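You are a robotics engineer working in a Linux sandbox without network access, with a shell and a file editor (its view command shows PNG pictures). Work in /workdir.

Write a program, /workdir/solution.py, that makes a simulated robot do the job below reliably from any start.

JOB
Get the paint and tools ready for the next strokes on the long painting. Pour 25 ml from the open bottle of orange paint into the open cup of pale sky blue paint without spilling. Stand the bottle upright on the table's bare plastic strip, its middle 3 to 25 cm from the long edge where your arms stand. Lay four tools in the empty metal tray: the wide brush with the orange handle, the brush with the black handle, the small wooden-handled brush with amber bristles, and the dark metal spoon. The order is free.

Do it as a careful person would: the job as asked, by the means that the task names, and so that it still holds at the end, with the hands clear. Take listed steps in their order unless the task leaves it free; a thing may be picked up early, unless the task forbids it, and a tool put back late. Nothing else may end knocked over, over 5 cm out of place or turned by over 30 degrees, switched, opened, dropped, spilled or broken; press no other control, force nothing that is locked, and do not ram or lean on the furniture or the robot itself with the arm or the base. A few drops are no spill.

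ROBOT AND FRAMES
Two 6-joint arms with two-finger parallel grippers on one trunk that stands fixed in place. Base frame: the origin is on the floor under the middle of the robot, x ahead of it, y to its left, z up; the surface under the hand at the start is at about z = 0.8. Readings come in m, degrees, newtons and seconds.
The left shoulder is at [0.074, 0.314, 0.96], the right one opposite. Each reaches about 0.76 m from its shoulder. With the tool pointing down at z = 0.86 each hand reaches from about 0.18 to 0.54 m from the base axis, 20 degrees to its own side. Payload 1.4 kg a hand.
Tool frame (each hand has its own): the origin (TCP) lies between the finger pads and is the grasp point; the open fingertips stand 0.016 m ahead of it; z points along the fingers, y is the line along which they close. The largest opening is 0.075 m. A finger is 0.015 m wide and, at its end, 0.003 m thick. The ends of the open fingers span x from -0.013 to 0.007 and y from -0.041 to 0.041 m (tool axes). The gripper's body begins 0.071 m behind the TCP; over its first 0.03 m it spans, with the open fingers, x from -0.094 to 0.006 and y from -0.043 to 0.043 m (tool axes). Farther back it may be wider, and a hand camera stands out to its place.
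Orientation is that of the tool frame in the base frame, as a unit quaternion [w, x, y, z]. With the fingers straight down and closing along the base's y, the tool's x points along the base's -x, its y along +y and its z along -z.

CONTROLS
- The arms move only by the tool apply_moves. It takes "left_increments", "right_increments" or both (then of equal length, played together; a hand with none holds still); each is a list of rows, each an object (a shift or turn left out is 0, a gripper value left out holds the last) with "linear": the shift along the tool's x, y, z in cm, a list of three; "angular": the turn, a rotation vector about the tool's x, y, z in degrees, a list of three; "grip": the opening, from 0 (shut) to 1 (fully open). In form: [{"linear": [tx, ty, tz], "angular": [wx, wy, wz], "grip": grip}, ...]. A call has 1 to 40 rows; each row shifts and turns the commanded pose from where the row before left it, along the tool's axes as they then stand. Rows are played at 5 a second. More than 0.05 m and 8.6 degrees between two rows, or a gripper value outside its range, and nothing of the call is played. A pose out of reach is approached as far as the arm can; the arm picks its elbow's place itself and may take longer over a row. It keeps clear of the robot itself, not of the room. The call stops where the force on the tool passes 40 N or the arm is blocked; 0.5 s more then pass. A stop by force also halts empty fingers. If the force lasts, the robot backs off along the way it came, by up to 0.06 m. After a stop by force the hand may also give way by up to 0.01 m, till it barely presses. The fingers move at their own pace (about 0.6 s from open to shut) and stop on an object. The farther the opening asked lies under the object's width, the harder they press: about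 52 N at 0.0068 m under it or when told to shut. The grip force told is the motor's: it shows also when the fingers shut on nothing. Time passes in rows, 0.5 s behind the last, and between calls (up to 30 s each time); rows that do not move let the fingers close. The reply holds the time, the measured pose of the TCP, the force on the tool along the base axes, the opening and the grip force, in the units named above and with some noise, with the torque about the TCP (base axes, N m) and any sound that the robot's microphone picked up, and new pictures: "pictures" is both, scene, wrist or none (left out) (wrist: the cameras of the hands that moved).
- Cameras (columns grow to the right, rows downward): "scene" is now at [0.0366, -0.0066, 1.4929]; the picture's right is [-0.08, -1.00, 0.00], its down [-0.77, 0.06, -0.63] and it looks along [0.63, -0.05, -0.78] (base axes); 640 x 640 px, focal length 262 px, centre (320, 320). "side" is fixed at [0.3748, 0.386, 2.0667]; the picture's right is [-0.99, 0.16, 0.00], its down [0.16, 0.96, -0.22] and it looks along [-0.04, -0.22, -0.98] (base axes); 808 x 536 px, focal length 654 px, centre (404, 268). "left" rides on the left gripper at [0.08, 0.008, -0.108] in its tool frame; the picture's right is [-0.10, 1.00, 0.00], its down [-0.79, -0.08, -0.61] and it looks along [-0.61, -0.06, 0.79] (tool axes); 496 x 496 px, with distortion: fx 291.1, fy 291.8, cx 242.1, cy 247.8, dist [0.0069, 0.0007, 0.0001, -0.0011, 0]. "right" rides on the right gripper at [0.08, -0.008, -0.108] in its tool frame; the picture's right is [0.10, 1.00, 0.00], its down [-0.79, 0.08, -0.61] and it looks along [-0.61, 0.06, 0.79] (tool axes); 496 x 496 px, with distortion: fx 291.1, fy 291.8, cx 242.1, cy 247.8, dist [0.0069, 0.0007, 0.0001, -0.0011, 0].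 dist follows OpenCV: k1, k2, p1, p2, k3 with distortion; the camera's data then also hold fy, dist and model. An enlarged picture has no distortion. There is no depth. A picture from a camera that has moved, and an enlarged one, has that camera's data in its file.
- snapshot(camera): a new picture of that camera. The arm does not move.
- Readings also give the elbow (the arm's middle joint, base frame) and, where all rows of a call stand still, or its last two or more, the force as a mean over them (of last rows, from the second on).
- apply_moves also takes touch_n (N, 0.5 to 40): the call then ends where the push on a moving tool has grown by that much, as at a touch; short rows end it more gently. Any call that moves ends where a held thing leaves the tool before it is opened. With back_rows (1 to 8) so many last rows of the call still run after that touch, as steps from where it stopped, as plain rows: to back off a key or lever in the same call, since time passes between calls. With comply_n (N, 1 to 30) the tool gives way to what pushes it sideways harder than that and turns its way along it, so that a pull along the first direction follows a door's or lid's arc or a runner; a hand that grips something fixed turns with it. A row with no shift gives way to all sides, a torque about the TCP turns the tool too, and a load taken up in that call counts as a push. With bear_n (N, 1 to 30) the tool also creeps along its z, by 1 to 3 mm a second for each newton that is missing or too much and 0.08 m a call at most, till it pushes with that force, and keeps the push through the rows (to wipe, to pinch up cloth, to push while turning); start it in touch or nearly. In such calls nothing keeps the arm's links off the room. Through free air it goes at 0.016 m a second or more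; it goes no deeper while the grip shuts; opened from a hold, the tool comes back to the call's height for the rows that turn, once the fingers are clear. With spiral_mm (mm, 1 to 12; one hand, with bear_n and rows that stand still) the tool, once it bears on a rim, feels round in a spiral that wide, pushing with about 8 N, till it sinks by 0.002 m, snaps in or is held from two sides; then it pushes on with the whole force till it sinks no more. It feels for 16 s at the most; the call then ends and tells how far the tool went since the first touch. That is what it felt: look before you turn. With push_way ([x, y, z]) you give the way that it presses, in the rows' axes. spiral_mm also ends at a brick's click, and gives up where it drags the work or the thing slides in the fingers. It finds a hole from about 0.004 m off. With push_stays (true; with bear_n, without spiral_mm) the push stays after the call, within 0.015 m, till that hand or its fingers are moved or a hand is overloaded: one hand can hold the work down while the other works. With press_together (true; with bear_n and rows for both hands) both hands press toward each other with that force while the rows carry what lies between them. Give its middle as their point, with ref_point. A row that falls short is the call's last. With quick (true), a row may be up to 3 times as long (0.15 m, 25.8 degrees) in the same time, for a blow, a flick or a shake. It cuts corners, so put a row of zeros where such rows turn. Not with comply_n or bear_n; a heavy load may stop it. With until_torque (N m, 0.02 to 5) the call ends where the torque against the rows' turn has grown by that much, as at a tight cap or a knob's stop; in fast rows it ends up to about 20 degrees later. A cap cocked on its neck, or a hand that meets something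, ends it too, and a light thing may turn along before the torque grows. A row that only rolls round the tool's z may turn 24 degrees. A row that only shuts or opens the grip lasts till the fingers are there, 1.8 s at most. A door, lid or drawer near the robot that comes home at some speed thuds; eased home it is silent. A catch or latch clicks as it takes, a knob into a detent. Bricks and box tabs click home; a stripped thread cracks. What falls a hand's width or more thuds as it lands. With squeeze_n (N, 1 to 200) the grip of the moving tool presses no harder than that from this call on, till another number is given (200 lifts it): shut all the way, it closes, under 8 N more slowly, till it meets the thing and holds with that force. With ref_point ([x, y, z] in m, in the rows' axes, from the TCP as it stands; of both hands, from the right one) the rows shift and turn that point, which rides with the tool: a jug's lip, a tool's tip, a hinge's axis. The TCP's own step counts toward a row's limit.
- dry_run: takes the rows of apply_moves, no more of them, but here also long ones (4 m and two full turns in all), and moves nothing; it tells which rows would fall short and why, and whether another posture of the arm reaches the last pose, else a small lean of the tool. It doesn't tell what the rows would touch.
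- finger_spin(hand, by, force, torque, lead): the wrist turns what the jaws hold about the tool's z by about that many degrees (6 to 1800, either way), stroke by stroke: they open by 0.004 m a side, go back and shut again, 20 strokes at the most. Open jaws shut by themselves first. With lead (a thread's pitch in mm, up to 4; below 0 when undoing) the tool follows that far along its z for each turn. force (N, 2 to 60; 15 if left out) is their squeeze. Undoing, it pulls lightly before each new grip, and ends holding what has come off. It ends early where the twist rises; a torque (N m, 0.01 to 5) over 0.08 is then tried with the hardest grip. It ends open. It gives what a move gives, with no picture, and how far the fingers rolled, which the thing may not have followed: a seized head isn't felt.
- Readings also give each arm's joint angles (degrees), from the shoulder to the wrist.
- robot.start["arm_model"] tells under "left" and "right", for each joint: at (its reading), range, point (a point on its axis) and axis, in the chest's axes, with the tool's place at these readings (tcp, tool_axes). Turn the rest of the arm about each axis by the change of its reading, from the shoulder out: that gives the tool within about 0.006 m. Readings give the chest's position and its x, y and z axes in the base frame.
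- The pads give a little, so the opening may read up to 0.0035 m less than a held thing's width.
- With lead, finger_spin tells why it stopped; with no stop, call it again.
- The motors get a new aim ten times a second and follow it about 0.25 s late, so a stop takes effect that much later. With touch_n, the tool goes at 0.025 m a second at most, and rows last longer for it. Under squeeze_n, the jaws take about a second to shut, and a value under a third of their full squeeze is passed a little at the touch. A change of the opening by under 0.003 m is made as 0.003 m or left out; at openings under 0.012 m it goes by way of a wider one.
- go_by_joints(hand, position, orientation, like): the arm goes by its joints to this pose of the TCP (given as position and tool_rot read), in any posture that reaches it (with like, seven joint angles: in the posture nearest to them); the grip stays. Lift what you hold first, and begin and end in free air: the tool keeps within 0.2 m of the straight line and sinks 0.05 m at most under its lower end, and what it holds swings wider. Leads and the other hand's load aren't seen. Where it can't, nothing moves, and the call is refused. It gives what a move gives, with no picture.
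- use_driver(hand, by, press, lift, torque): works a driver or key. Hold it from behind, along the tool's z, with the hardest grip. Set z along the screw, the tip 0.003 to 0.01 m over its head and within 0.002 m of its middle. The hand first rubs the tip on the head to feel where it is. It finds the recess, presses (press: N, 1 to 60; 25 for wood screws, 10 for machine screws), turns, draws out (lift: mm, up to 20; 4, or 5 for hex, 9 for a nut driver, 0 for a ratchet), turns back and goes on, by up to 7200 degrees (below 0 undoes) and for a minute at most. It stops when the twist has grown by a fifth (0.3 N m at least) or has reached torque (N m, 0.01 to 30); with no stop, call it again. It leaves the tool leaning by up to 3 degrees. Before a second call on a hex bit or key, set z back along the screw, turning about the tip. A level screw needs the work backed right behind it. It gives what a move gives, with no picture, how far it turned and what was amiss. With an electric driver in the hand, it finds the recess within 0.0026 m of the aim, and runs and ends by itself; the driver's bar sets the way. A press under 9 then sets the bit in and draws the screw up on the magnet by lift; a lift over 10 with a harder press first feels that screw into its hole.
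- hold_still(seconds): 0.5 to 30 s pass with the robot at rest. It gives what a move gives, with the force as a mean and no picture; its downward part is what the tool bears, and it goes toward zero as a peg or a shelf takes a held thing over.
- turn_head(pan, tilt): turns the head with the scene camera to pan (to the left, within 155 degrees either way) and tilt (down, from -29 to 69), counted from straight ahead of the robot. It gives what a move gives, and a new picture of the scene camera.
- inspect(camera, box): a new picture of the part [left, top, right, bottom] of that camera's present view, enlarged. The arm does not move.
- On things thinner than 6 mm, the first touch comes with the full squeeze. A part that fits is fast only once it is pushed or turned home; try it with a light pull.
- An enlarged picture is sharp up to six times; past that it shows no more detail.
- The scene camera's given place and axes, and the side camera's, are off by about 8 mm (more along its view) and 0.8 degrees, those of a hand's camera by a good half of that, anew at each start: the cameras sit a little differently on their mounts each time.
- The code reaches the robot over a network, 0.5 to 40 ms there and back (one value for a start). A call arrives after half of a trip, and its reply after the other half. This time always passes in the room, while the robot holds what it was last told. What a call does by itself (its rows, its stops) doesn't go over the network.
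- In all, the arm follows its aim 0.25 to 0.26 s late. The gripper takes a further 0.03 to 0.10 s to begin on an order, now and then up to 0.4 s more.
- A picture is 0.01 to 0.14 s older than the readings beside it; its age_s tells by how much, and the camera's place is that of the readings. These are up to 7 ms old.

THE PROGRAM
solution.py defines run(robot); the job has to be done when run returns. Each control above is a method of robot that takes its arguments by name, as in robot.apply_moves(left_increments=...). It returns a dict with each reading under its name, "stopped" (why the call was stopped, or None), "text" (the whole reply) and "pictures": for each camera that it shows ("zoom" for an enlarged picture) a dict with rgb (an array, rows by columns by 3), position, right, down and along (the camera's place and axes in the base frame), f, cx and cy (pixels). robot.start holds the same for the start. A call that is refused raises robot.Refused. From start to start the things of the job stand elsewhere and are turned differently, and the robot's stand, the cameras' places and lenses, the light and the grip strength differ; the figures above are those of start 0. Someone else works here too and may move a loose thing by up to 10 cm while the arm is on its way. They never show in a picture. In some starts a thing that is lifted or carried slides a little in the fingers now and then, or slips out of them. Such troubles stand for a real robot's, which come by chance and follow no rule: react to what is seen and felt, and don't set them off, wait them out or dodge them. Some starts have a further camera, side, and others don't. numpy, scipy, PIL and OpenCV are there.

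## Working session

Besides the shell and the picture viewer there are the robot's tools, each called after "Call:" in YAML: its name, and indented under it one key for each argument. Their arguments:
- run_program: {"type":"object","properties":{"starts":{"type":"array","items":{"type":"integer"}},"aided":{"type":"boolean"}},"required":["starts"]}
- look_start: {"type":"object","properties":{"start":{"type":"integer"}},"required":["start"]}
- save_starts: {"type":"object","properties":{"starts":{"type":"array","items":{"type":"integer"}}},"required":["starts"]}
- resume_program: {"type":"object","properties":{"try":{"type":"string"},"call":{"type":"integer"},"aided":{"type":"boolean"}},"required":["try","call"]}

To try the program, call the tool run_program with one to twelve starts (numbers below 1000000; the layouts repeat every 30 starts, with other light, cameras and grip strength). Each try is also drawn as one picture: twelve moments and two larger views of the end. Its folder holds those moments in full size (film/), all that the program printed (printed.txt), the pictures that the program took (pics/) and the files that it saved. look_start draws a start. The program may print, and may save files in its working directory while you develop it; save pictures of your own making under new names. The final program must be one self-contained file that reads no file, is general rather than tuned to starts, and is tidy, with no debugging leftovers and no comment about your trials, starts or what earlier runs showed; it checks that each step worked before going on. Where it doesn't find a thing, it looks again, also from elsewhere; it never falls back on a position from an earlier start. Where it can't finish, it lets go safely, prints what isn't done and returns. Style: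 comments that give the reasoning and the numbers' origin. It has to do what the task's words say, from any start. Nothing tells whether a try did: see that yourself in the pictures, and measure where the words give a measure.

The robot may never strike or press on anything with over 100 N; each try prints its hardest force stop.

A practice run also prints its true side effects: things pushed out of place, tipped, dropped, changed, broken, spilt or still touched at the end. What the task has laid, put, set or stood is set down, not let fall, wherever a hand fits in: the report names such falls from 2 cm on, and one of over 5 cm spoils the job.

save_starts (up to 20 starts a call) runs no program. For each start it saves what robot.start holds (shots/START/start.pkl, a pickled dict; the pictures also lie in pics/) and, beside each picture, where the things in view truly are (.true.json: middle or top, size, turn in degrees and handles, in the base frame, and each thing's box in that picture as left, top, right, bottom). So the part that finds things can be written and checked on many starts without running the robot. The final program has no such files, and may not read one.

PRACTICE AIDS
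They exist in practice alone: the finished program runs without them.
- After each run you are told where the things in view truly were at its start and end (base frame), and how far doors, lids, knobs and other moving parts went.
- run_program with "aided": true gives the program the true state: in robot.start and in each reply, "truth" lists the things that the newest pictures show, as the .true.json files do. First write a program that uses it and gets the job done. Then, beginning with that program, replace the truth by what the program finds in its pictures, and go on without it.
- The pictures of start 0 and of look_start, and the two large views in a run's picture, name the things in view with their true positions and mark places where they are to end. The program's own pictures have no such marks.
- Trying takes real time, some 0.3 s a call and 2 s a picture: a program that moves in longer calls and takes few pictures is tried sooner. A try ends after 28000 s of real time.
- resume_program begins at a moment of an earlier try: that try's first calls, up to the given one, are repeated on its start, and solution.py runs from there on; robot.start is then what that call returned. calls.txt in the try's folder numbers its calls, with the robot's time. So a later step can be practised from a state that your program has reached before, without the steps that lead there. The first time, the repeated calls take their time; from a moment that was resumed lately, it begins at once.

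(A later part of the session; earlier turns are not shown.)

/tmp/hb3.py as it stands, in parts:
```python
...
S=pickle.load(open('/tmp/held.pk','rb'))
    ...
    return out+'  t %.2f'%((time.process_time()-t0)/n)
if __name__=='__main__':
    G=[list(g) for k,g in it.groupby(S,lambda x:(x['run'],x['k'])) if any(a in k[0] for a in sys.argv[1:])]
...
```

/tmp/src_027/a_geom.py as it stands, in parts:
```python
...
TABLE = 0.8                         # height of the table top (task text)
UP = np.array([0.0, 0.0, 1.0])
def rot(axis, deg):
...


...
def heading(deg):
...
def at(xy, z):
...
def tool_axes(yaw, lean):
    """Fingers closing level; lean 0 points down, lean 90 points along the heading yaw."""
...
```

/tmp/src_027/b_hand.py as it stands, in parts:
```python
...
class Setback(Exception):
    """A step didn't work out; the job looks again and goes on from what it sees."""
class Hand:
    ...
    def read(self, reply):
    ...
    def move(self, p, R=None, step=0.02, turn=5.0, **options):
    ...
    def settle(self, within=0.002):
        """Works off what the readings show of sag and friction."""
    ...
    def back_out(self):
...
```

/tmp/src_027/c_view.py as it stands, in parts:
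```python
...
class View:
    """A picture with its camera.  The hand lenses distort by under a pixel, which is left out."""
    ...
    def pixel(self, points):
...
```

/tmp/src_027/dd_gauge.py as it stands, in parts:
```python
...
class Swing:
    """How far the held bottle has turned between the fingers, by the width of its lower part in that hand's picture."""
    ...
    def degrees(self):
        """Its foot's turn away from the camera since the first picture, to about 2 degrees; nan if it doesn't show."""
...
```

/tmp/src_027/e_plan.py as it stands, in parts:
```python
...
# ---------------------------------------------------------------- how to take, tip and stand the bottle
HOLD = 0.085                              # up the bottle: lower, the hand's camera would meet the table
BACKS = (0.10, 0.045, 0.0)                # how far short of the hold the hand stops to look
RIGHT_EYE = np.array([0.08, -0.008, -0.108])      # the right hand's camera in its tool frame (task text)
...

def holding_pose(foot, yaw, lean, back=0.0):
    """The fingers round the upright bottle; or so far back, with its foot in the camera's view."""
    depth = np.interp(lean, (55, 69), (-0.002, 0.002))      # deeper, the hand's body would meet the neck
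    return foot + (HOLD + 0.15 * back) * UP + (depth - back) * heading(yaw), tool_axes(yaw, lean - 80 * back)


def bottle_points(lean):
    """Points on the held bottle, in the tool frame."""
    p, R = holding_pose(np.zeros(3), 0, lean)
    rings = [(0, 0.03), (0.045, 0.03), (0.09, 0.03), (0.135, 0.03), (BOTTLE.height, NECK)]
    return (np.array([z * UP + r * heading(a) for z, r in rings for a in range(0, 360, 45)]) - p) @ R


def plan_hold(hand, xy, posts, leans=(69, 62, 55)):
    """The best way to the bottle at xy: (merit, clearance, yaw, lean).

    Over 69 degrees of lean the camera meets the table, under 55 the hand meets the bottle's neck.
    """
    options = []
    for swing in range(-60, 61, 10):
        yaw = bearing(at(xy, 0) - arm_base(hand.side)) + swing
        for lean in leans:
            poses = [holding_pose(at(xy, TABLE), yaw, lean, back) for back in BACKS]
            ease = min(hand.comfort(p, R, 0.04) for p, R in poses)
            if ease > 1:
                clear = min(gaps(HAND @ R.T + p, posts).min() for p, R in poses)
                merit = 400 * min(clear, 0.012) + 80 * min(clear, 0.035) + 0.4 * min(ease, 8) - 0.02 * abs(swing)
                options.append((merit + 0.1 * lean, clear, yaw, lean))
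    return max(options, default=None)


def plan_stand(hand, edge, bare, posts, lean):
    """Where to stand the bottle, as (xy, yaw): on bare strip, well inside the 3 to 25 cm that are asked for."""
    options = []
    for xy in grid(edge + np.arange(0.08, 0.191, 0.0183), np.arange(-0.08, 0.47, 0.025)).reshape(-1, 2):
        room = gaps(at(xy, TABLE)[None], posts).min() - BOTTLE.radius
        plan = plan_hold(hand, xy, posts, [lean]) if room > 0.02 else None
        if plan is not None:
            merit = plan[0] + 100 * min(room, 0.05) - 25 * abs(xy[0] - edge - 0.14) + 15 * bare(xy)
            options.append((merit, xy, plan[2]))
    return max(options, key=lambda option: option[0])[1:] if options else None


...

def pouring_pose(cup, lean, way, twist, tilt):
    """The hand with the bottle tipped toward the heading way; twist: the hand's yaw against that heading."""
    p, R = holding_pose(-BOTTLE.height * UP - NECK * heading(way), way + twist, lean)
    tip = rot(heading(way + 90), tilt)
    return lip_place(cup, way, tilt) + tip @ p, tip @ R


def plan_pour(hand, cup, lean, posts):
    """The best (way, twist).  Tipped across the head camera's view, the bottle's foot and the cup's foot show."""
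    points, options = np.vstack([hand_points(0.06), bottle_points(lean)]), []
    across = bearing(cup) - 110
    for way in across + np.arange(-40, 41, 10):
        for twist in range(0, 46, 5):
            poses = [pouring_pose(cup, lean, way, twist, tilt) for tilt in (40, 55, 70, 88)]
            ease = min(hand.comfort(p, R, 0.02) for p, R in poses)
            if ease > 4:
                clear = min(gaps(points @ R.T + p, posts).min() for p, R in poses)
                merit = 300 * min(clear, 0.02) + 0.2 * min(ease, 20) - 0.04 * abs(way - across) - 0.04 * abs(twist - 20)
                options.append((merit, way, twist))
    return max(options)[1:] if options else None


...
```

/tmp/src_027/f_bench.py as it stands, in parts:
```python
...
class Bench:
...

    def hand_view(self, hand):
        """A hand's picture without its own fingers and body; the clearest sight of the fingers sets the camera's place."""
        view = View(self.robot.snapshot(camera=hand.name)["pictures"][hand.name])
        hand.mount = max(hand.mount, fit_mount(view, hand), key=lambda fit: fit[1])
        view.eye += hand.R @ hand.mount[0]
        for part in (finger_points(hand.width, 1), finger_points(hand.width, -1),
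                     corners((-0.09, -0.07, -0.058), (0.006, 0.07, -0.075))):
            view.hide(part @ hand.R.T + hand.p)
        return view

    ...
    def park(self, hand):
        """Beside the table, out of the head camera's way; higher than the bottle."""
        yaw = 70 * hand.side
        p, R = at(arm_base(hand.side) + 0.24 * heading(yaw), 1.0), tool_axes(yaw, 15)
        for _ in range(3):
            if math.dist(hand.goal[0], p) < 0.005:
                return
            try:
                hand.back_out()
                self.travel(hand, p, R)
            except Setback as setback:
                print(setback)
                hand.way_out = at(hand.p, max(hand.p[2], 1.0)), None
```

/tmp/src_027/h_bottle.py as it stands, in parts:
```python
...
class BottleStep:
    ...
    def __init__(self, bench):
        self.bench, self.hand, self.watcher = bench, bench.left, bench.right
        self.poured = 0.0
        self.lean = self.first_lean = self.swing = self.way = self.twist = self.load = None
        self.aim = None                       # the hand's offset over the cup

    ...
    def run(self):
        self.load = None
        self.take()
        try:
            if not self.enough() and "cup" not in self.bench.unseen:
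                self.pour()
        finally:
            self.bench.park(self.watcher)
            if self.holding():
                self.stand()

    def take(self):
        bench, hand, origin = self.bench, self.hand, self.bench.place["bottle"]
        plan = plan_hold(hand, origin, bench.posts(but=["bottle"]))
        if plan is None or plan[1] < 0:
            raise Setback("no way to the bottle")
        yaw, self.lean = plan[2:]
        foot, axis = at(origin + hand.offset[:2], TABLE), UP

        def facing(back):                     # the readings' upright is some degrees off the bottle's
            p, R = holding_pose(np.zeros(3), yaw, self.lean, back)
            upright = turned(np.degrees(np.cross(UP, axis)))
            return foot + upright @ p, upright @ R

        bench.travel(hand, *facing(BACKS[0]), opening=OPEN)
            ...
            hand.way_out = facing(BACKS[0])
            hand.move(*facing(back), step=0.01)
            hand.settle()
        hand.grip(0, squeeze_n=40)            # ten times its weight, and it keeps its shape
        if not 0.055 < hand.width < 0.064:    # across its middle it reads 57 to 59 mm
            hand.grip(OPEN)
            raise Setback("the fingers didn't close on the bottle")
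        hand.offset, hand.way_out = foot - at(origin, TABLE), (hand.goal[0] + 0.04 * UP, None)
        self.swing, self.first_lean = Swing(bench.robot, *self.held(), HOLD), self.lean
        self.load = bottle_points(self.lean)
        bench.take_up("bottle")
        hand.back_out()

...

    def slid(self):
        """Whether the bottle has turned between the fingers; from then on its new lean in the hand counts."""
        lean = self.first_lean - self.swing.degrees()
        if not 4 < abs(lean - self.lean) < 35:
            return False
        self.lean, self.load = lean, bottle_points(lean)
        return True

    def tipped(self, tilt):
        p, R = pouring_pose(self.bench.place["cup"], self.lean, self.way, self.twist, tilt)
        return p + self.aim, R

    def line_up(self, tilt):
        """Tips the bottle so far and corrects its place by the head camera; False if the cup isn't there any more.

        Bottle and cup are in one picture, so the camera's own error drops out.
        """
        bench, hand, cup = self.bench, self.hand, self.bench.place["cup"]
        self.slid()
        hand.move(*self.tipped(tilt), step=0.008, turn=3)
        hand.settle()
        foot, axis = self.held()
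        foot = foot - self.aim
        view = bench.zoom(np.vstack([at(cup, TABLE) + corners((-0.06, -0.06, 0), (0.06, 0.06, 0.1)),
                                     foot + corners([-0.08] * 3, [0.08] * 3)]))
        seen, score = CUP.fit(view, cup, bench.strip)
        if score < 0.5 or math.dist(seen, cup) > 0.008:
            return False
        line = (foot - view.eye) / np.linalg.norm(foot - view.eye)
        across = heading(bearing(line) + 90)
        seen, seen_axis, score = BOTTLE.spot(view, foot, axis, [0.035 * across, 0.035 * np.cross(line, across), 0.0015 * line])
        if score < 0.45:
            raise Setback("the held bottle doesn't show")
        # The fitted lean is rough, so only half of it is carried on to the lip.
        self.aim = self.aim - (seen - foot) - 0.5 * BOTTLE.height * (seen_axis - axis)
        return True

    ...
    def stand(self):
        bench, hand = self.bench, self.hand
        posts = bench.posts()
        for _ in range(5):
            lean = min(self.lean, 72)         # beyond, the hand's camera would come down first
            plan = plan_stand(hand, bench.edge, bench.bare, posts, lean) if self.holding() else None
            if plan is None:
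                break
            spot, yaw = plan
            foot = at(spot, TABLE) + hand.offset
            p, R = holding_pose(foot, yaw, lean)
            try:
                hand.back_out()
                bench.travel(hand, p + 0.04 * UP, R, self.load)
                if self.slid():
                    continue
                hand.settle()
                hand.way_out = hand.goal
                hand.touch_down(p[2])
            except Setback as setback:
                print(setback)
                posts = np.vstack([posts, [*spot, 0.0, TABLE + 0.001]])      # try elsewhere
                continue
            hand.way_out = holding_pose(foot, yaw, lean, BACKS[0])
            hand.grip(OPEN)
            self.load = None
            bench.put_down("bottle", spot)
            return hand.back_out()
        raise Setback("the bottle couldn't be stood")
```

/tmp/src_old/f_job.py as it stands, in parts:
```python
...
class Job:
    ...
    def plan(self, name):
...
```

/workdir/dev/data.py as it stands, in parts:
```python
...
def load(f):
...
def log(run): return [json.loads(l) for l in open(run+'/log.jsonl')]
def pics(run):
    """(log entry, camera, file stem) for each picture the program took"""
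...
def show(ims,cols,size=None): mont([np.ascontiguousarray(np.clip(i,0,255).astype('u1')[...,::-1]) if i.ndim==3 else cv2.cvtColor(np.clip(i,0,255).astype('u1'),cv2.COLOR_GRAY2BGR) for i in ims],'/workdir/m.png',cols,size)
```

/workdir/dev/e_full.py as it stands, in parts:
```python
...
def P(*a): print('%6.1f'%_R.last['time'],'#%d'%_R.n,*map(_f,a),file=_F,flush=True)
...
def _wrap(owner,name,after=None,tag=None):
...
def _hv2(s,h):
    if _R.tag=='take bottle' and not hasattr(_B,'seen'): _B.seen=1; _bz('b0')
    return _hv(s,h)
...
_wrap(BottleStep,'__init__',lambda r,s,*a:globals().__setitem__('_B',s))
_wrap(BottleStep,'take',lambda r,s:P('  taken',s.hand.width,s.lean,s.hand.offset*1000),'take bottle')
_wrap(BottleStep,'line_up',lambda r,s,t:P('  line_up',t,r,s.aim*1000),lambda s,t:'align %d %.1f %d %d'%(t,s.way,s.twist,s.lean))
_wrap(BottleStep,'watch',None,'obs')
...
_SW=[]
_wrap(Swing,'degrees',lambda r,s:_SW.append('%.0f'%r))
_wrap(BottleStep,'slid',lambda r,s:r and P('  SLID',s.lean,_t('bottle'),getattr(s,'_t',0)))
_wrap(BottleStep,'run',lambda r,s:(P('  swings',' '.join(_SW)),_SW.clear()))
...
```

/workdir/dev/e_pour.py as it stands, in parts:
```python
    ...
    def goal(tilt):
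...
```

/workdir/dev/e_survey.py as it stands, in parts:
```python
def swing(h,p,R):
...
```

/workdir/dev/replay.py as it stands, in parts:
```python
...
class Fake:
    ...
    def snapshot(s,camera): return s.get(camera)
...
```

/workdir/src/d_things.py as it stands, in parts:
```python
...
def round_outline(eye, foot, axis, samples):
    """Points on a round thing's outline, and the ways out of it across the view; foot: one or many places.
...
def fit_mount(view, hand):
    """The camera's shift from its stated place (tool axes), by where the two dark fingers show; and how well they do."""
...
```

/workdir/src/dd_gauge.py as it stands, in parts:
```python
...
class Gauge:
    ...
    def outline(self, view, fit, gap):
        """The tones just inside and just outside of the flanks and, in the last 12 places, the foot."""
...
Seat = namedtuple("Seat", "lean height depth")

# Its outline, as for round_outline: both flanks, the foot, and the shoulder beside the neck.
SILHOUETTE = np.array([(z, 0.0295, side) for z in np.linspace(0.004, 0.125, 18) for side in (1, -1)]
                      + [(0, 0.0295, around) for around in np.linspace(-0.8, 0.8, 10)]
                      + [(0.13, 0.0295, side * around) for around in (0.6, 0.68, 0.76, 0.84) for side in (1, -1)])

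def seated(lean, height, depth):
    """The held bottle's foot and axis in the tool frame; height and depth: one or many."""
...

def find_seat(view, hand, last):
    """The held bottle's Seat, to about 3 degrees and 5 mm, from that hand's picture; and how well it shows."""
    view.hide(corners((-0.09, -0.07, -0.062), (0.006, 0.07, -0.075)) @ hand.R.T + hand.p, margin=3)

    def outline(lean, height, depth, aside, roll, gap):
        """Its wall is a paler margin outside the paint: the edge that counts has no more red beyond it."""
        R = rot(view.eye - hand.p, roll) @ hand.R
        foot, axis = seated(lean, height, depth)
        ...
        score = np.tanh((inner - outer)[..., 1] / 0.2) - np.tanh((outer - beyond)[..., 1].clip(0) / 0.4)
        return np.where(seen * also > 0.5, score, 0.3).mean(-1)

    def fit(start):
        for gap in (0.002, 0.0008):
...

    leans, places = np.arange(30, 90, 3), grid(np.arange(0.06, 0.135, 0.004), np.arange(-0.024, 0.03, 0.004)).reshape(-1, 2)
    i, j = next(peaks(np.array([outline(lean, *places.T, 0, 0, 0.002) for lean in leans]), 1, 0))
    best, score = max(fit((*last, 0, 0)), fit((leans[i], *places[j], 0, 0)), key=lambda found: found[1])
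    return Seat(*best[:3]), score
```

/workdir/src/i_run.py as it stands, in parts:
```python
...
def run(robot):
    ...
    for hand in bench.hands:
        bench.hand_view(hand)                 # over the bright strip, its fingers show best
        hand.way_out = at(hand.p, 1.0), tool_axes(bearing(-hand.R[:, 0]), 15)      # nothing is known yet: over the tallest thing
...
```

```bash
cd /workdir; python3 - <<'E'
def sub(f,*pairs):
    s=open(f).read()
    for a,b in pairs:
        assert a in s,(f,a); s=s.replace(a,b)
    open(f,'w').write(s)
sub('src/dd_gauge.py',('0.0295','0.03'),("to about 3 degrees and 5 mm","to about 3 degrees and 1 cm"))
sub('src/e_plan.py',
('''HOLD = 0.085                              # up the bottle: lower, the hand's camera would meet the table
''','''# Held lower or with more lean, the hand's camera would meet the table; deeper or with less, its body the neck.
SEATS = Seat(69, 0.085, 0.002), Seat(62, 0.085, 0.0), Seat(55, 0.085, -0.002)
'''),
('''def holding_pose(foot, yaw, lean, back=0.0):''','''def holding_pose(foot, yaw, seat, back=0.0):'''),
('''    depth = np.interp(lean, (55, 69), (-0.002, 0.002))      # deeper, the hand's body would meet the neck
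    return foot + (HOLD + 0.15 * back) * UP + (depth - back) * heading(yaw), tool_axes(yaw, lean - 80 * back)''',
'''    p = foot + (seat.height + 0.15 * back) * UP + (seat.depth - back) * heading(yaw)
    return p, tool_axes(yaw, seat.lean - 80 * back)'''),
("def bottle_points(lean):","def bottle_points(seat):"),("holding_pose(np.zeros(3), 0, lean)","holding_pose(np.zeros(3), 0, seat)"),
('''def plan_hold(hand, xy, posts, leans=(69, 62, 55)):
    """The best way to the bottle at xy: (merit, clearance, yaw, lean).

    Over 69 degrees of lean the camera meets the table, under 55 the hand meets the bottle's neck.
    """
''','''def plan_hold(hand, xy, posts, seats=SEATS):
    """The best way to the bottle at xy: (merit, clearance, yaw, seat)."""
'''),
("for lean in leans:\n            poses = [holding_pose(at(xy, TABLE), yaw, lean, back)","for seat in seats:\n            poses = [holding_pose(at(xy, TABLE), yaw, seat, back)"),
("(merit + 0.1 * lean, clear, yaw, lean)","(merit + 0.1 * seat.lean, clear, yaw, seat)"),
("def plan_stand(hand, edge, bare, posts, lean)","def plan_stand(hand, edge, bare, posts, seat)"),("posts, [lean])","posts, [seat])"),
("def pouring_pose(cup, lean,","def pouring_pose(cup, seat,"),("way + twist, lean)","way + twist, seat)"),
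("def plan_pour(hand, cup, lean, posts)","def plan_pour(hand, cup, seat, posts)"),("bottle_points(lean)","bottle_points(seat)"),("pouring_pose(cup, lean,","pouring_pose(cup, seat,"))
sub('src/h_bottle.py',
("self.lean = self.first_lean = self.swing = self.way = self.twist = self.load = None","self.seat = self.way = self.twist = self.load = None"),
("yaw, self.lean = plan[2:]","yaw, self.seat = plan[2:]"),
('''        self.swing, self.first_lean = Swing(bench.robot, *self.held(), HOLD), self.lean
''',''),
('''        hand.back_out()

    def held(self):
        """The held bottle's foot and axis, by the arm's readings."""
        p, R = holding_pose(np.zeros(3), 0, self.lean)
        return self.hand.p - self.hand.R @ R.T @ p, self.hand.R @ R.T @ UP

    def slid(self):
        """Whether the bottle has turned between the fingers; from then on its new lean in the hand counts."""
        lean = self.first_lean - self.swing.degrees()
        if not 4 < abs(lean - self.lean) < 35:
            return False
        self.lean, self.load = lean, bottle_points(lean)
        return True
''','''
    def slid(self):
        """Whether the bottle has moved between the fingers, by more than the fit's error; then its new seat counts."""
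        hand, old = self.hand, self.seat
        seat, score = find_seat(self.bench.picture(hand), hand, old)
        moved = np.abs(np.subtract(seat, old)) > (6, 0.014, 0.013)
        if score < 0.5 or not moved.any():
            return False
        self.seat = Seat(*np.where(moved, seat, old))
        self.load = bottle_points(self.seat)
        hand.move(hand.goal[0] + max(0, self.seat.height - old.height) * UP)      # it hangs that much lower
        return True

    def check_seat(self):
        self.slid()
        if self.seat.height > 0.105:          # next to the shoulder it could slip out
            raise Setback("the bottle has slid down and has to be taken anew")
'''),
('''        self.take()
        try:
            if not''','''        self.take()
        try:
            self.hand.back_out()
            self.check_seat()
            if not'''),
('''        self.slid()
        hand.move(*self.tipped(tilt), step=0.008, turn=3)
        hand.settle()
        foot, axis = self.held()
        foot = foot - self.aim
''','''        self.check_seat()
        hand.move(*self.tipped(tilt), step=0.008, turn=3)
        hand.settle()
        foot, axis = seated(*self.seat)
        foot, axis = hand.p + hand.R @ foot - self.aim, hand.R @ axis
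'''),
('''            lean = min(self.lean, 72)         # beyond, the hand's camera would come down first
''','''            seat = self.seat._replace(lean=min(self.seat.lean, 72))      # beyond, the hand's camera would come down first
'''),
("posts, lean) if","posts, seat) if"),("holding_pose(foot, yaw, lean","holding_pose(foot, yaw, seat"),("self.lean","self.seat"))
sub('src/f_bench.py',
('''    def hand_view(self, hand):
        """A hand's picture without its own fingers and body; the clearest sight of the fingers sets the camera's place."""
        view = View(self.robot.snapshot(camera=hand.name)["pictures"][hand.name])
        hand.mount = max(hand.mount, fit_mount(view, hand), key=lambda fit: fit[1])
        view.eye += hand.R @ hand.mount[0]
''','''    def picture(self, hand):
        """A hand's picture; the clearest sight of its fingers sets the camera's place."""
        view = View(self.robot.snapshot(camera=hand.name)["pictures"][hand.name])
        hand.mount = max(hand.mount, fit_mount(view, hand), key=lambda fit: fit[1])
        view.eye += hand.R @ hand.mount[0]
        return view

    def hand_view(self, hand):
        """A hand's picture without its own fingers and body."""
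        view = self.picture(hand)
'''))
sub('src/i_run.py',("bench.hand_view(hand)                 #","bench.picture(hand)                   #"))
sub('dev/e_full.py',("_wrap(Swing,'degrees',lambda r,s:_SW.append('%.0f'%r))","_wrap(None,'find_seat',lambda r,*a:_SW.append('%.0f/%.0f/%.0f/%.0f'%(r[0][0],r[0][1]*1e3,r[0][2]*1e3,r[1]*10)))"),("s.hand.width,s.lean","s.hand.width,tuple(s.seat)"),("s.twist,s.lean","s.twist,s.seat.lean"),("P('  SLID',s.lean","P('  SLID',tuple(s.seat)"))
E
sed -n '/def take/,/def tipped/p' src/h_bottle.py; ./py /tmp/hb3.py 027_start3 027_start42 027_start43 027_start48; cat > /tmp/t1.py <<'E'
exec(open('/tmp/hb3.py').read().split("def one")[0])
for x in S[::40]:
    t0=time.process_time(); print(x['run'],fit_mount(View(load(x['f'])),hand(x['e'])),time.process_time()-t0)
E
./py /tmp/t1.py
```

```text
    def take(self):
        bench, hand, origin = self.bench, self.hand, self.bench.place["bottle"]
        plan = plan_hold(hand, origin, bench.posts(but=["bottle"]))
        if plan is None or plan[1] < 0:
            raise Setback("no way to the bottle")
        yaw, self.seat = plan[2:]
        foot, axis = at(origin + hand.offset[:2], TABLE), UP

        def facing(back):                     # the readings' upright is some degrees off the bottle's
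            p, R = holding_pose(np.zeros(3), yaw, self.seat, back)
            upright = turned(np.degrees(np.cross(UP, axis)))
            return foot + upright @ p, upright @ R

        bench.travel(hand, *facing(BACKS[0]), opening=OPEN)
        # The fingers have 7 mm to spare a side, so the hand looks three times on its way in.
        for back, spans in zip(BACKS, ([0.05, 0.05, 0.03], [0.012, 0.012, 0.008], [0.016, 0.008, 0.001])):
            if back < BACKS[0]:
                hand.move(*facing(back), step=0.01)
            hand.settle()
            foot, axis, score = BOTTLE.spot(bench.hand_view(hand), foot, axis, np.diag(spans) @ rot(UP, yaw).T)
            if score < 0.65:
                raise Setback("the bottle isn't where it was")
            if back == BACKS[0]:
                bench.confirm("bottle", foot, score)
            hand.way_out = facing(BACKS[0])
            hand.move(*facing(back), step=0.01)
            hand.settle()
        hand.grip(0, squeeze_n=40)            # ten times its weight, and it keeps its shape
        if not 0.055 < hand.width < 0.064:    # across its middle it reads 57 to 59 mm
            hand.grip(OPEN)
            raise Setback("the fingers didn't close on the bottle")
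        hand.offset, hand.way_out = foot - at(origin, TABLE), (hand.goal[0] + 0.04 * UP, None)
        self.load = bottle_points(self.seat)
        bench.take_up("bottle")

    def slid(self):
        """Whether the bottle has moved between the fingers, by more than the fit's error; then its new seat counts."""
        hand, old = self.hand, self.seat
        seat, score = find_seat(self.bench.picture(hand), hand, old)
        moved = np.abs(np.subtract(seat, old)) > (6, 0.014, 0.013)
        if score < 0.5 or not moved.any():
            return False
        self.seat = Seat(*np.where(moved, seat, old))
        self.load = bottle_points(self.seat)
        hand.move(hand.goal[0] + max(0, self.seat.height - old.height) * UP)      # it hangs that much lower
        return True

    def check_seat(self):
        self.slid()
        if self.seat.height > 0.105:          # next to the shoulder it could slip out
            raise Setback("the bottle has slid down and has to be taken anew")

    def tipped(self, tilt):
runs/025_start24 (array([-0.0013,  0.0055,  0.0115]), 0.2412278950214386) 0.07182710000000003
runs/025_start48 (array([-0.0009, -0.0039,  0.005 ]), 0.48260635137557983) 0.06000582100000007
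runs/027_start27 (array([-0.001 ,  0.003 ,  0.0128]), 0.350610613822937) 0.058654929999999994
runs/027_start38 (array([-0.0062,  0.0047,  0.0155]), 0.4269045293331146) 0.06199976399999996
runs/027_start40 (array([0.0004, 0.0036, 0.0088]), 0.5285027623176575) 0.05773951899999996
runs/027_start41 (array([ 0.0001, -0.0034,  0.0097]), 0.42841923236846924) 0.05915073000000004
runs/027_start42 (array([-0.0049,  0.0015,  0.0069]), 0.362170934677124) 0.0599384919999999
runs/027_start43 (array([0.0022, 0.001 , 0.0016]), 0.5316722989082336) 0.06478462100000004
runs/027_start44 (array([ 0.0033, -0.004 ,  0.0012]), 0.4984452724456787) 0.06803735500000008multiprocessing.pool.RemoteTraceback: 
"""
Traceback (most recent call last):
  File "/tmp/hb3.py", line 13, in one
    out='%s %d\n'%(Q[0]['run'],Q[0]['k']); s=Seat(69,HOLD,0.002); t0=time.process_time(); n=0
                                                     ^^^^
NameError: name 'HOLD' is not defined. Did you mean: 'Hold'?
"""

The above exception was the direct cause of the following exception:

Traceback (most recent call last):
  File "/tmp/hb3.py", line 22, in <module>
    for o in mp.Pool(2).map(one,G): print(o)
             ~~~~~~~~~~~~~~^^^^^^^
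NameError: name 'HOLD' is not defined
```

```bash
cd /workdir; cat > /tmp/hb5.py <<'E'
exec(open('/tmp/hb3.py').read().split("def one")[0])
def one(Q):
    run=Q[0]['run'].replace('025_','024_'); m=np.zeros(3)
    try:
        e,c,f=next(p for p in pics(run) if p[1]=='left'); m=fit_mount(View(load(f)),hand(log(run)[0]))[0]
    except Exception as e: return ''
    out='%s %d '%(Q[0]['run'],Q[0]['k']); old=SEATS['start40' in run]; A=[]
    for x in Q[1:]:
        h=hand(x['e']); v=View(load(x['f'])); v.eye+=h.R@m; s,sc=find_seat(v,h,old); A.append([*np.subtract(s,old)*[1,1e3,1e3],sc])
        moved=np.abs(np.subtract(s,old))>(6,0.014,0.013)
        if sc>=0.5 and moved.any(): old=Seat(*np.where(moved,s,old)); out+=' #%d->%s'%(x['e']['n'],(np.array(old)*[1,1e3,1e3]).round()); A.pop()
    return out+'\n   %s %s'%(np.min(A,0).round(1),np.max(A,0).round(1))
if __name__=='__main__':
    G=[list(g) for k,g in it.groupby(S,lambda x:(x['run'],x['k']))]
    for o in mp.Pool(2).map(one,G): print(o)
E
./py /tmp/hb5.py
```

```text
runs/025_start27 0  #63->[63. 85.  2.]
   [-4.3 -4.2  3.   0.6] [-1.8  1.4  4.7  0.8]
runs/025_start48 0  #62->[58. 85.  2.]
   [-1.7 -5.9  1.8  0.7] [-0.1  1.9  4.1  0.8]
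runs/025_start49 0  #54->[56. 85.  2.]
   [-3.9 -6.3  3.6  0.6] [0.6 4.2 6.  0.7]
runs/027_start27 1  #247->[56. 85.  2.] #412->[45. 85.  2.]
   [-5.1 -3.7  1.2  0.7] [-0.4  1.9  2.5  0.8]
runs/027_start38 1  #407->[ 69. 129.   2.]
   [-2.1 -5.8  3.3  0.6] [3.5 6.3 7.2 0.6]
runs/027_start40 1 
   [-3.7 -6.1  6.5  0.8] [-2.4 -4.4  7.7  0.8]
runs/027_start41 1 
   [-3.1 -6.9  5.   0.7] [-1.3  3.9  6.6  0.8]
runs/027_start42 1 
   [-4.5 -2.4  6.5  0.7] [-2.6  3.1  8.9  0.7]
runs/027_start43 1  #215->[ 69. 111.  23.] #222->[ 58. 111.  23.]
   [ 0.  -3.7 -0.2  0.6] [ 0.  -3.7 -0.2  0.6]
runs/027_start43 2 
   [-1.9 -3.5 -0.4  0.7] [ 1.  -1.7  4.1  0.8]
runs/027_start44 1  #387->[59. 85.  2.]
   [-3.8 -0.7 -3.2  0.6] [ 0.3  2.3 -1.8  0.7]
runs/027_start48 1 
   [-1.8 -2.4 -0.8  0.6] [1.6 6.3 2.2 0.7]
```

```bash
cd /workdir; cat > /tmp/hb6.py <<'E'
exec(open('/tmp/hb3.py').read().split("def one")[0])
src=open('src/dd_gauge.py').read(); src=src[src.index('def find_seat'):].replace("best, score = max(fit((*last, 0, 0)), fit((leans[i], *places[j], 0, 0)), key=lambda found: found[1])","return fit((*last, 0, 0)), fit((leans[i], *places[j], 0, 0))")
exec(src); ims=[]
for x in S:
    if (x['run'][-2:],x['e']['n']) in (('38',407),('43',215),('43',222),('27',412)) or x['run'][-2:]=='38' and x['e']['tag']=='take bottle':
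        run=x['run']; e,c,f=next(p for p in pics(run) if p[1]=='left'); m=fit_mount(View(load(f)),hand(log(run)[0]))[0]
        hand_=hand(x['e']); v=View(load(x['f'])); v.eye+=hand_.R@m; im=cv2.resize(v.rgb,None,fx=2,fy=2)
        for (p,s),col in zip(find_seat(v,hand_,SEATS[0]),((0,255,0),(0,0,255))):
            print(run,x['e']['n'],p*[1,1e3,1e3,1e3,1],s)
            R=rot(v.eye-hand_.p,p[4])@hand_.R; foot,axis=seated(*p[:3]); edge,out=round_outline(v.eye,hand_.p+(foot+(0,p[3],0))@R.T,R@axis,SILHOUETTE)
            for u,fr in zip(v.pixel(edge),v.read(edge)[1]): cv2.circle(im,(int(u[0]*2+1),int(u[1]*2+1)),2,col if fr else (255,0,255),-1)
        ims.append(im[:800,200:720])
show(ims,5,400)
E
./py /tmp/hb6.py
```

```text
runs/027_start27 412 [58.8367 87.8276 12.0559 -1.0499  2.1119] 0.43126600980758667
runs/027_start27 412 [42.573  87.9955  4.7016  0.2676 -0.4424] 0.7958950996398926
runs/027_start38 238 [70.3375 86.4159  7.9851  0.675  -0.7521] 0.5118613243103027
runs/027_start38 238 [ 69.5129 128.9034   8.8998   0.5531  -0.9274] 0.5519635677337646
runs/027_start38 407 [71.5857 79.9629  5.4029 -0.7636 -1.4351] 0.556248664855957
runs/027_start38 407 [ 65.4967 128.8343   9.9307   0.3592   0.0304] 0.5577338337898254
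runs/027_start43 215 [67.4522 83.4403  4.7137  2.726  -0.6946] 0.22774571180343628
runs/027_start43 215 [ 65.5533 110.6609  22.5115  -0.473   -0.575 ] 0.6989918351173401
runs/027_start43 222 [61.0607 75.4565 21.7853 -0.3982 -0.6723] 0.37473195791244507
runs/027_start43 222 [ 57.6552 107.3001  22.9318  -0.3866  -0.6906] 0.5993831157684326
```

View /workdir/m.png

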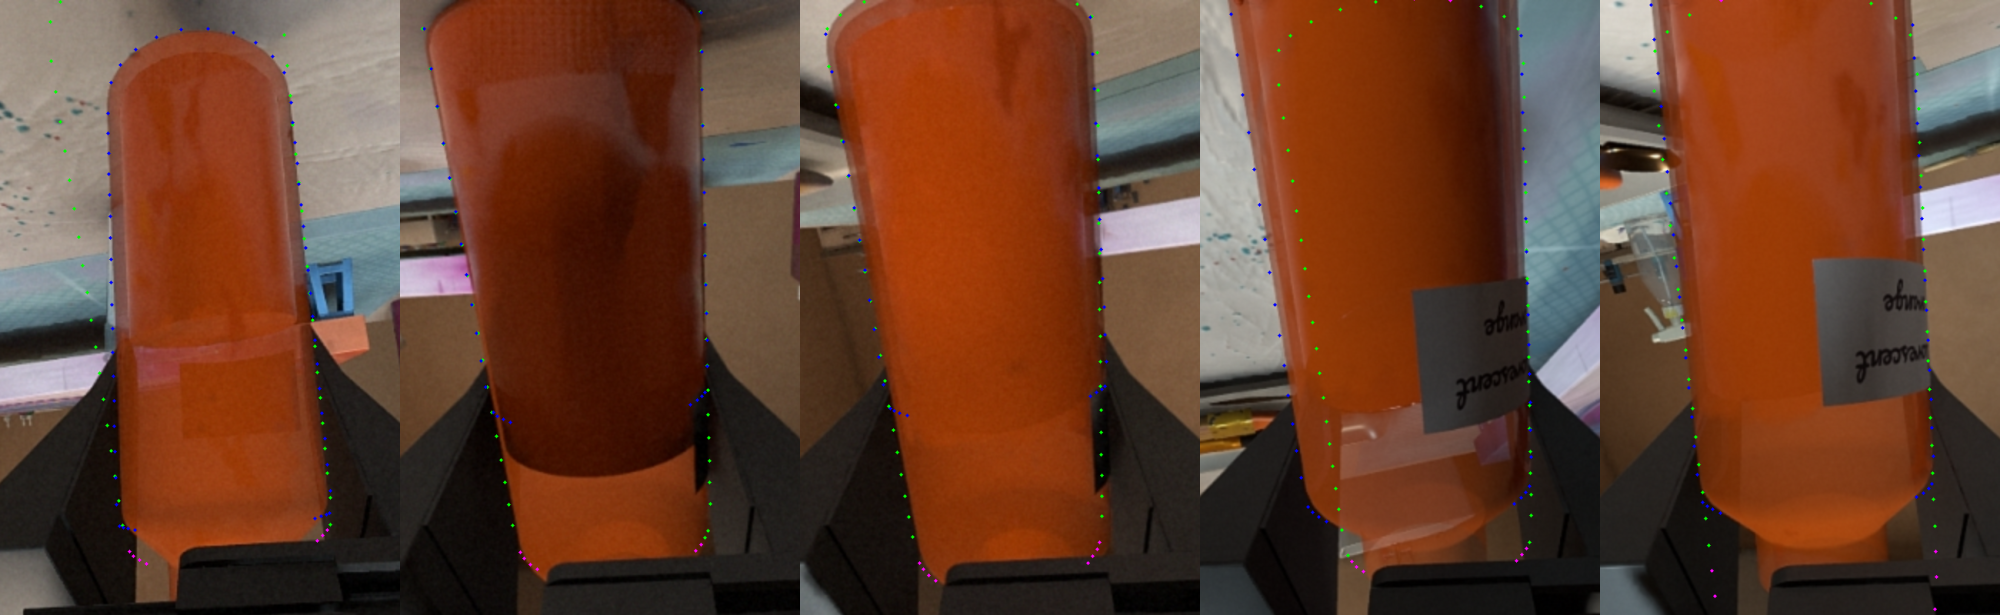

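```bash
cd /workdir; cat > dev/ed.py <<'E'
def sub(f,*pairs):
    s=open('/workdir/'+f).read()
    for a,b in pairs:
        assert a in s,(f,a); s=s.replace(a,b)
    open('/workdir/'+f,'w').write(s)
E
PYTHONPATH=dev python3 - <<'E'
from ed import *
sub('src/dd_gauge.py',
('''# Its outline, as for round_outline: both flanks, the foot, and the shoulder beside the neck.
SILHOUETTE = np.array([(z, 0.03, side) for z in np.linspace(0.004, 0.125, 18) for side in (1, -1)]
''','''# Its outline, as for round_outline: both flanks, the foot, and the shoulder beside the neck.
# The flanks go on past the shoulder, where an edge counts against a fit.
SILHOUETTE = np.array([(z, 0.03, side) for z in np.r_[0.004:0.126:0.007, 0.14:0.17:0.007] for side in (1, -1)]
'''),
("        return np.where(seen * also > 0.5, score, 0.3).mean(-1)\n","        return np.where(seen * also > 0.5, score, 0.3) @ counts / counts.sum()\n"),
("    def outline(lean, height, depth, aside","    counts = np.where(SILHOUETTE[:, 0] < 0.135, 1, -1)\n\n    def outline(lean, height, depth, aside"),
("hand.p, margin=3)\n\n","hand.p, margin=3)\n"),
("best, score = max(fit((*last, 0, 0)), fit((leans[i], *places[j], 0, 0)), key=lambda found: found[1])\n    return Seat(*best[:3]), score",
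 "near, anywhere = fit((*last, 0, 0)), fit((leans[i], *places[j], 0, 0))\n    best, score = anywhere if anywhere[1] > near[1] + 0.06 else near\n    return Seat(*best[:3]), score"))
s=open('/tmp/hb6.py').read().replace('''"best, score = max(fit((*last, 0, 0)), fit((leans[i], *places[j], 0, 0)), key=lambda found: found[1])","return fit((*last, 0, 0)), fit((leans[i], *places[j], 0, 0))"''','''"    best, score = any","    return near,anywhere\\n    best, score = any"''')
open('/tmp/hb6.py','w').write(s)
E
./py /tmp/hb6.py; ./py /tmp/hb5.py
```

```text
runs/027_start27 412 [61.8792 89.2564 10.5179 -1.1051  2.14  ] 0.43260539159051736
runs/027_start27 412 [42.9412 87.9179  4.3994  0.282  -0.4213] 0.9241010546684265
runs/027_start38 238 [74.7287 80.0679  5.4476 -0.4223 -2.3991] 0.5526127915152095
runs/027_start38 238 [ 66.4433 129.8866  13.2765   0.1612  -1.3378] 0.702101922551678
runs/027_start38 407 [67.8613 78.9852  8.5235  0.4251  0.0486] 0.721048988063227
runs/027_start38 407 [ 65.3859 128.6223   9.7804  -0.2229  -0.7189] 0.6812958449802615
runs/027_start43 215 [67.0588 82.1373  5.272   2.8181 -0.5745] 0.21084986025975508
runs/027_start43 215 [ 66.1407 110.647   22.2045  -0.4728  -0.52  ] 0.8282469915734096
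runs/027_start43 222 [59.98   84.1897 20.7064 -0.8431 -0.9737] 0.5264183907684955
runs/027_start43 222 [ 56.1672 107.9283  23.8782  -0.3496  -0.7691] 0.6610213108360767

runs/025_start27 0 
   [-5.4 -3.9  3.3  0.7] [-1.9  1.7  4.6  0.9]
runs/025_start48 0  #62->[58. 85.  2.]
   [-1.8 -5.4  1.1  0.8] [0.2 1.6 4.2 0.9]
runs/025_start49 0  #54->[56. 85.  2.]
   [-3.6 -5.9  3.8  0.7] [0.8 3.6 6.3 0.8]
runs/027_start27 1  #247->[54. 85.  2.] #412->[43. 85.  2.]
   [-3.6 -3.7  0.9  0.8] [0.5 2.2 2.9 0.9]
runs/027_start38 1  #299->[ 69. 129.   2.] #338->[ 75. 129.   2.]
   [-1.5 -7.7 -0.2  0.6] [5.2 1.4 6.8 0.7]
runs/027_start40 1 
   [-3.2 -6.1  6.4  0.9] [-2.2 -4.8  7.8  0.9]
runs/027_start41 1 
   [-3.  -7.   5.   0.8] [-1.7 -5.2  6.4  0.9]
runs/027_start42 1 
   [-4.5 -5.6  6.4  0.7] [-2.5  4.1  8.3  0.8]
runs/027_start43 1  #215->[ 69. 111.  22.] #222->[ 56. 111.  22.]
   [ 0.7 -2.9  1.3  0.7] [ 0.7 -2.9  1.3  0.7]
runs/027_start43 2 
   [-2.2 -3.3 -0.2  0.7] [ 1.  -1.6  4.5  0.8]
runs/027_start44 1  #387->[59. 85.  2.]
   [-5.1 -0.7 -3.7  0.7] [-0.4  3.4  0.2  0.8]
runs/027_start48 1 
   [-1.4 -2.2 -1.3  0.7] [2.1 5.7 1.9 0.9]
```

```bash
cd /workdir; PYTHONPATH=dev python3 - <<'E'
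from ed import *
sub('src/dd_gauge.py',
("np.where(seen * also > 0.5, score, 0.3)","np.where(seen * also > 0.5, score.clip(0), 0.35)"),
("np.arange(0.06, 0.135, 0.004)","np.arange(0.06, 0.125, 0.004)"))
E
./py /tmp/hb6.py; ./py /tmp/hb5.py
```

```text
runs/027_start27 412 [66.1377 85.3067 -0.7469  0.9234  3.2788] 0.4682826913194731
runs/027_start27 412 [43.4416 87.7411  3.913   0.322  -0.3436] 0.9368057887662541
runs/027_start38 238 [69.7511 83.0477  9.3828  0.7876 -0.725 ] 0.6814634969288652
runs/027_start38 238 [70.0114 79.2481  9.3654  0.8114 -0.7129] 0.7299311811273749
runs/027_start38 407 [71.8343 86.2852  3.9548 -1.2887 -1.9303] 0.6291470405730334
runs/027_start38 407 [67.4989 79.0552  8.7623  0.5331  0.1129] 0.7821462364359335
runs/027_start43 215 [66.7717 82.4298  5.6401  2.8559 -0.295 ] 0.34706825746054
runs/027_start43 215 [ 66.0894 110.6912  22.172   -0.3448  -0.3269] 0.829773414710706
runs/027_start43 222 [56.8143 93.696  23.7344 -0.3108 -0.7498] 0.6544391736388206
runs/027_start43 222 [ 56.1785 108.9298  24.748   -0.0918  -0.4308] 0.6819829270243645

runs/025_start27 0 
   [-5.3 -3.7  3.1  0.7] [-2.   1.3  4.5  0.9]
runs/025_start48 0  #62->[58. 85.  2.]
   [-2.  -5.4  1.1  0.8] [0.7 1.6 4.3 0.9]
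runs/025_start49 0  #54->[56. 85.  2.]
   [-3.2 -5.9  3.7  0.7] [0.6 2.9 6.2 0.8]
runs/027_start27 1  #247->[54. 85.  2.] #412->[44. 85.  2.]
   [-3.8 -3.7  1.4  0.8] [0.7 2.4 2.7 0.9]
runs/027_start38 1  #308->[76. 85.  2.] #335->[70. 85.  2.]
   [-5.2 -6.4  3.3  0.7] [3.1 7.2 7.2 0.8]
runs/027_start40 1 
   [-3.3 -6.1  6.4  0.9] [-2.2 -4.9  7.9  0.9]
runs/027_start41 1 
   [-2.9 -6.8  5.1  0.8] [-1.6 -5.3  6.3  0.9]
runs/027_start42 1 
   [-3.9 -3.8  6.5  0.8] [-2.3  2.9  8.5  0.8]
runs/027_start43 1  #215->[ 69. 111.  22.] #222->[ 56. 111.  22.]
   [ 1.5 -2.8  1.2  0.7] [ 1.5 -2.8  1.2  0.7]
runs/027_start43 2 
   [-2.3 -3.3  0.4  0.8] [ 1.  -1.9  3.7  0.8]
runs/027_start44 1  #387->[58. 85.  2.]
   [-4.9 -0.7 -3.6  0.7] [-0.2  4.7  0.3  0.8]
runs/027_start48 1 
   [-1.1 -2.  -1.2  0.7] [1.9 4.6 2.6 0.9]
```

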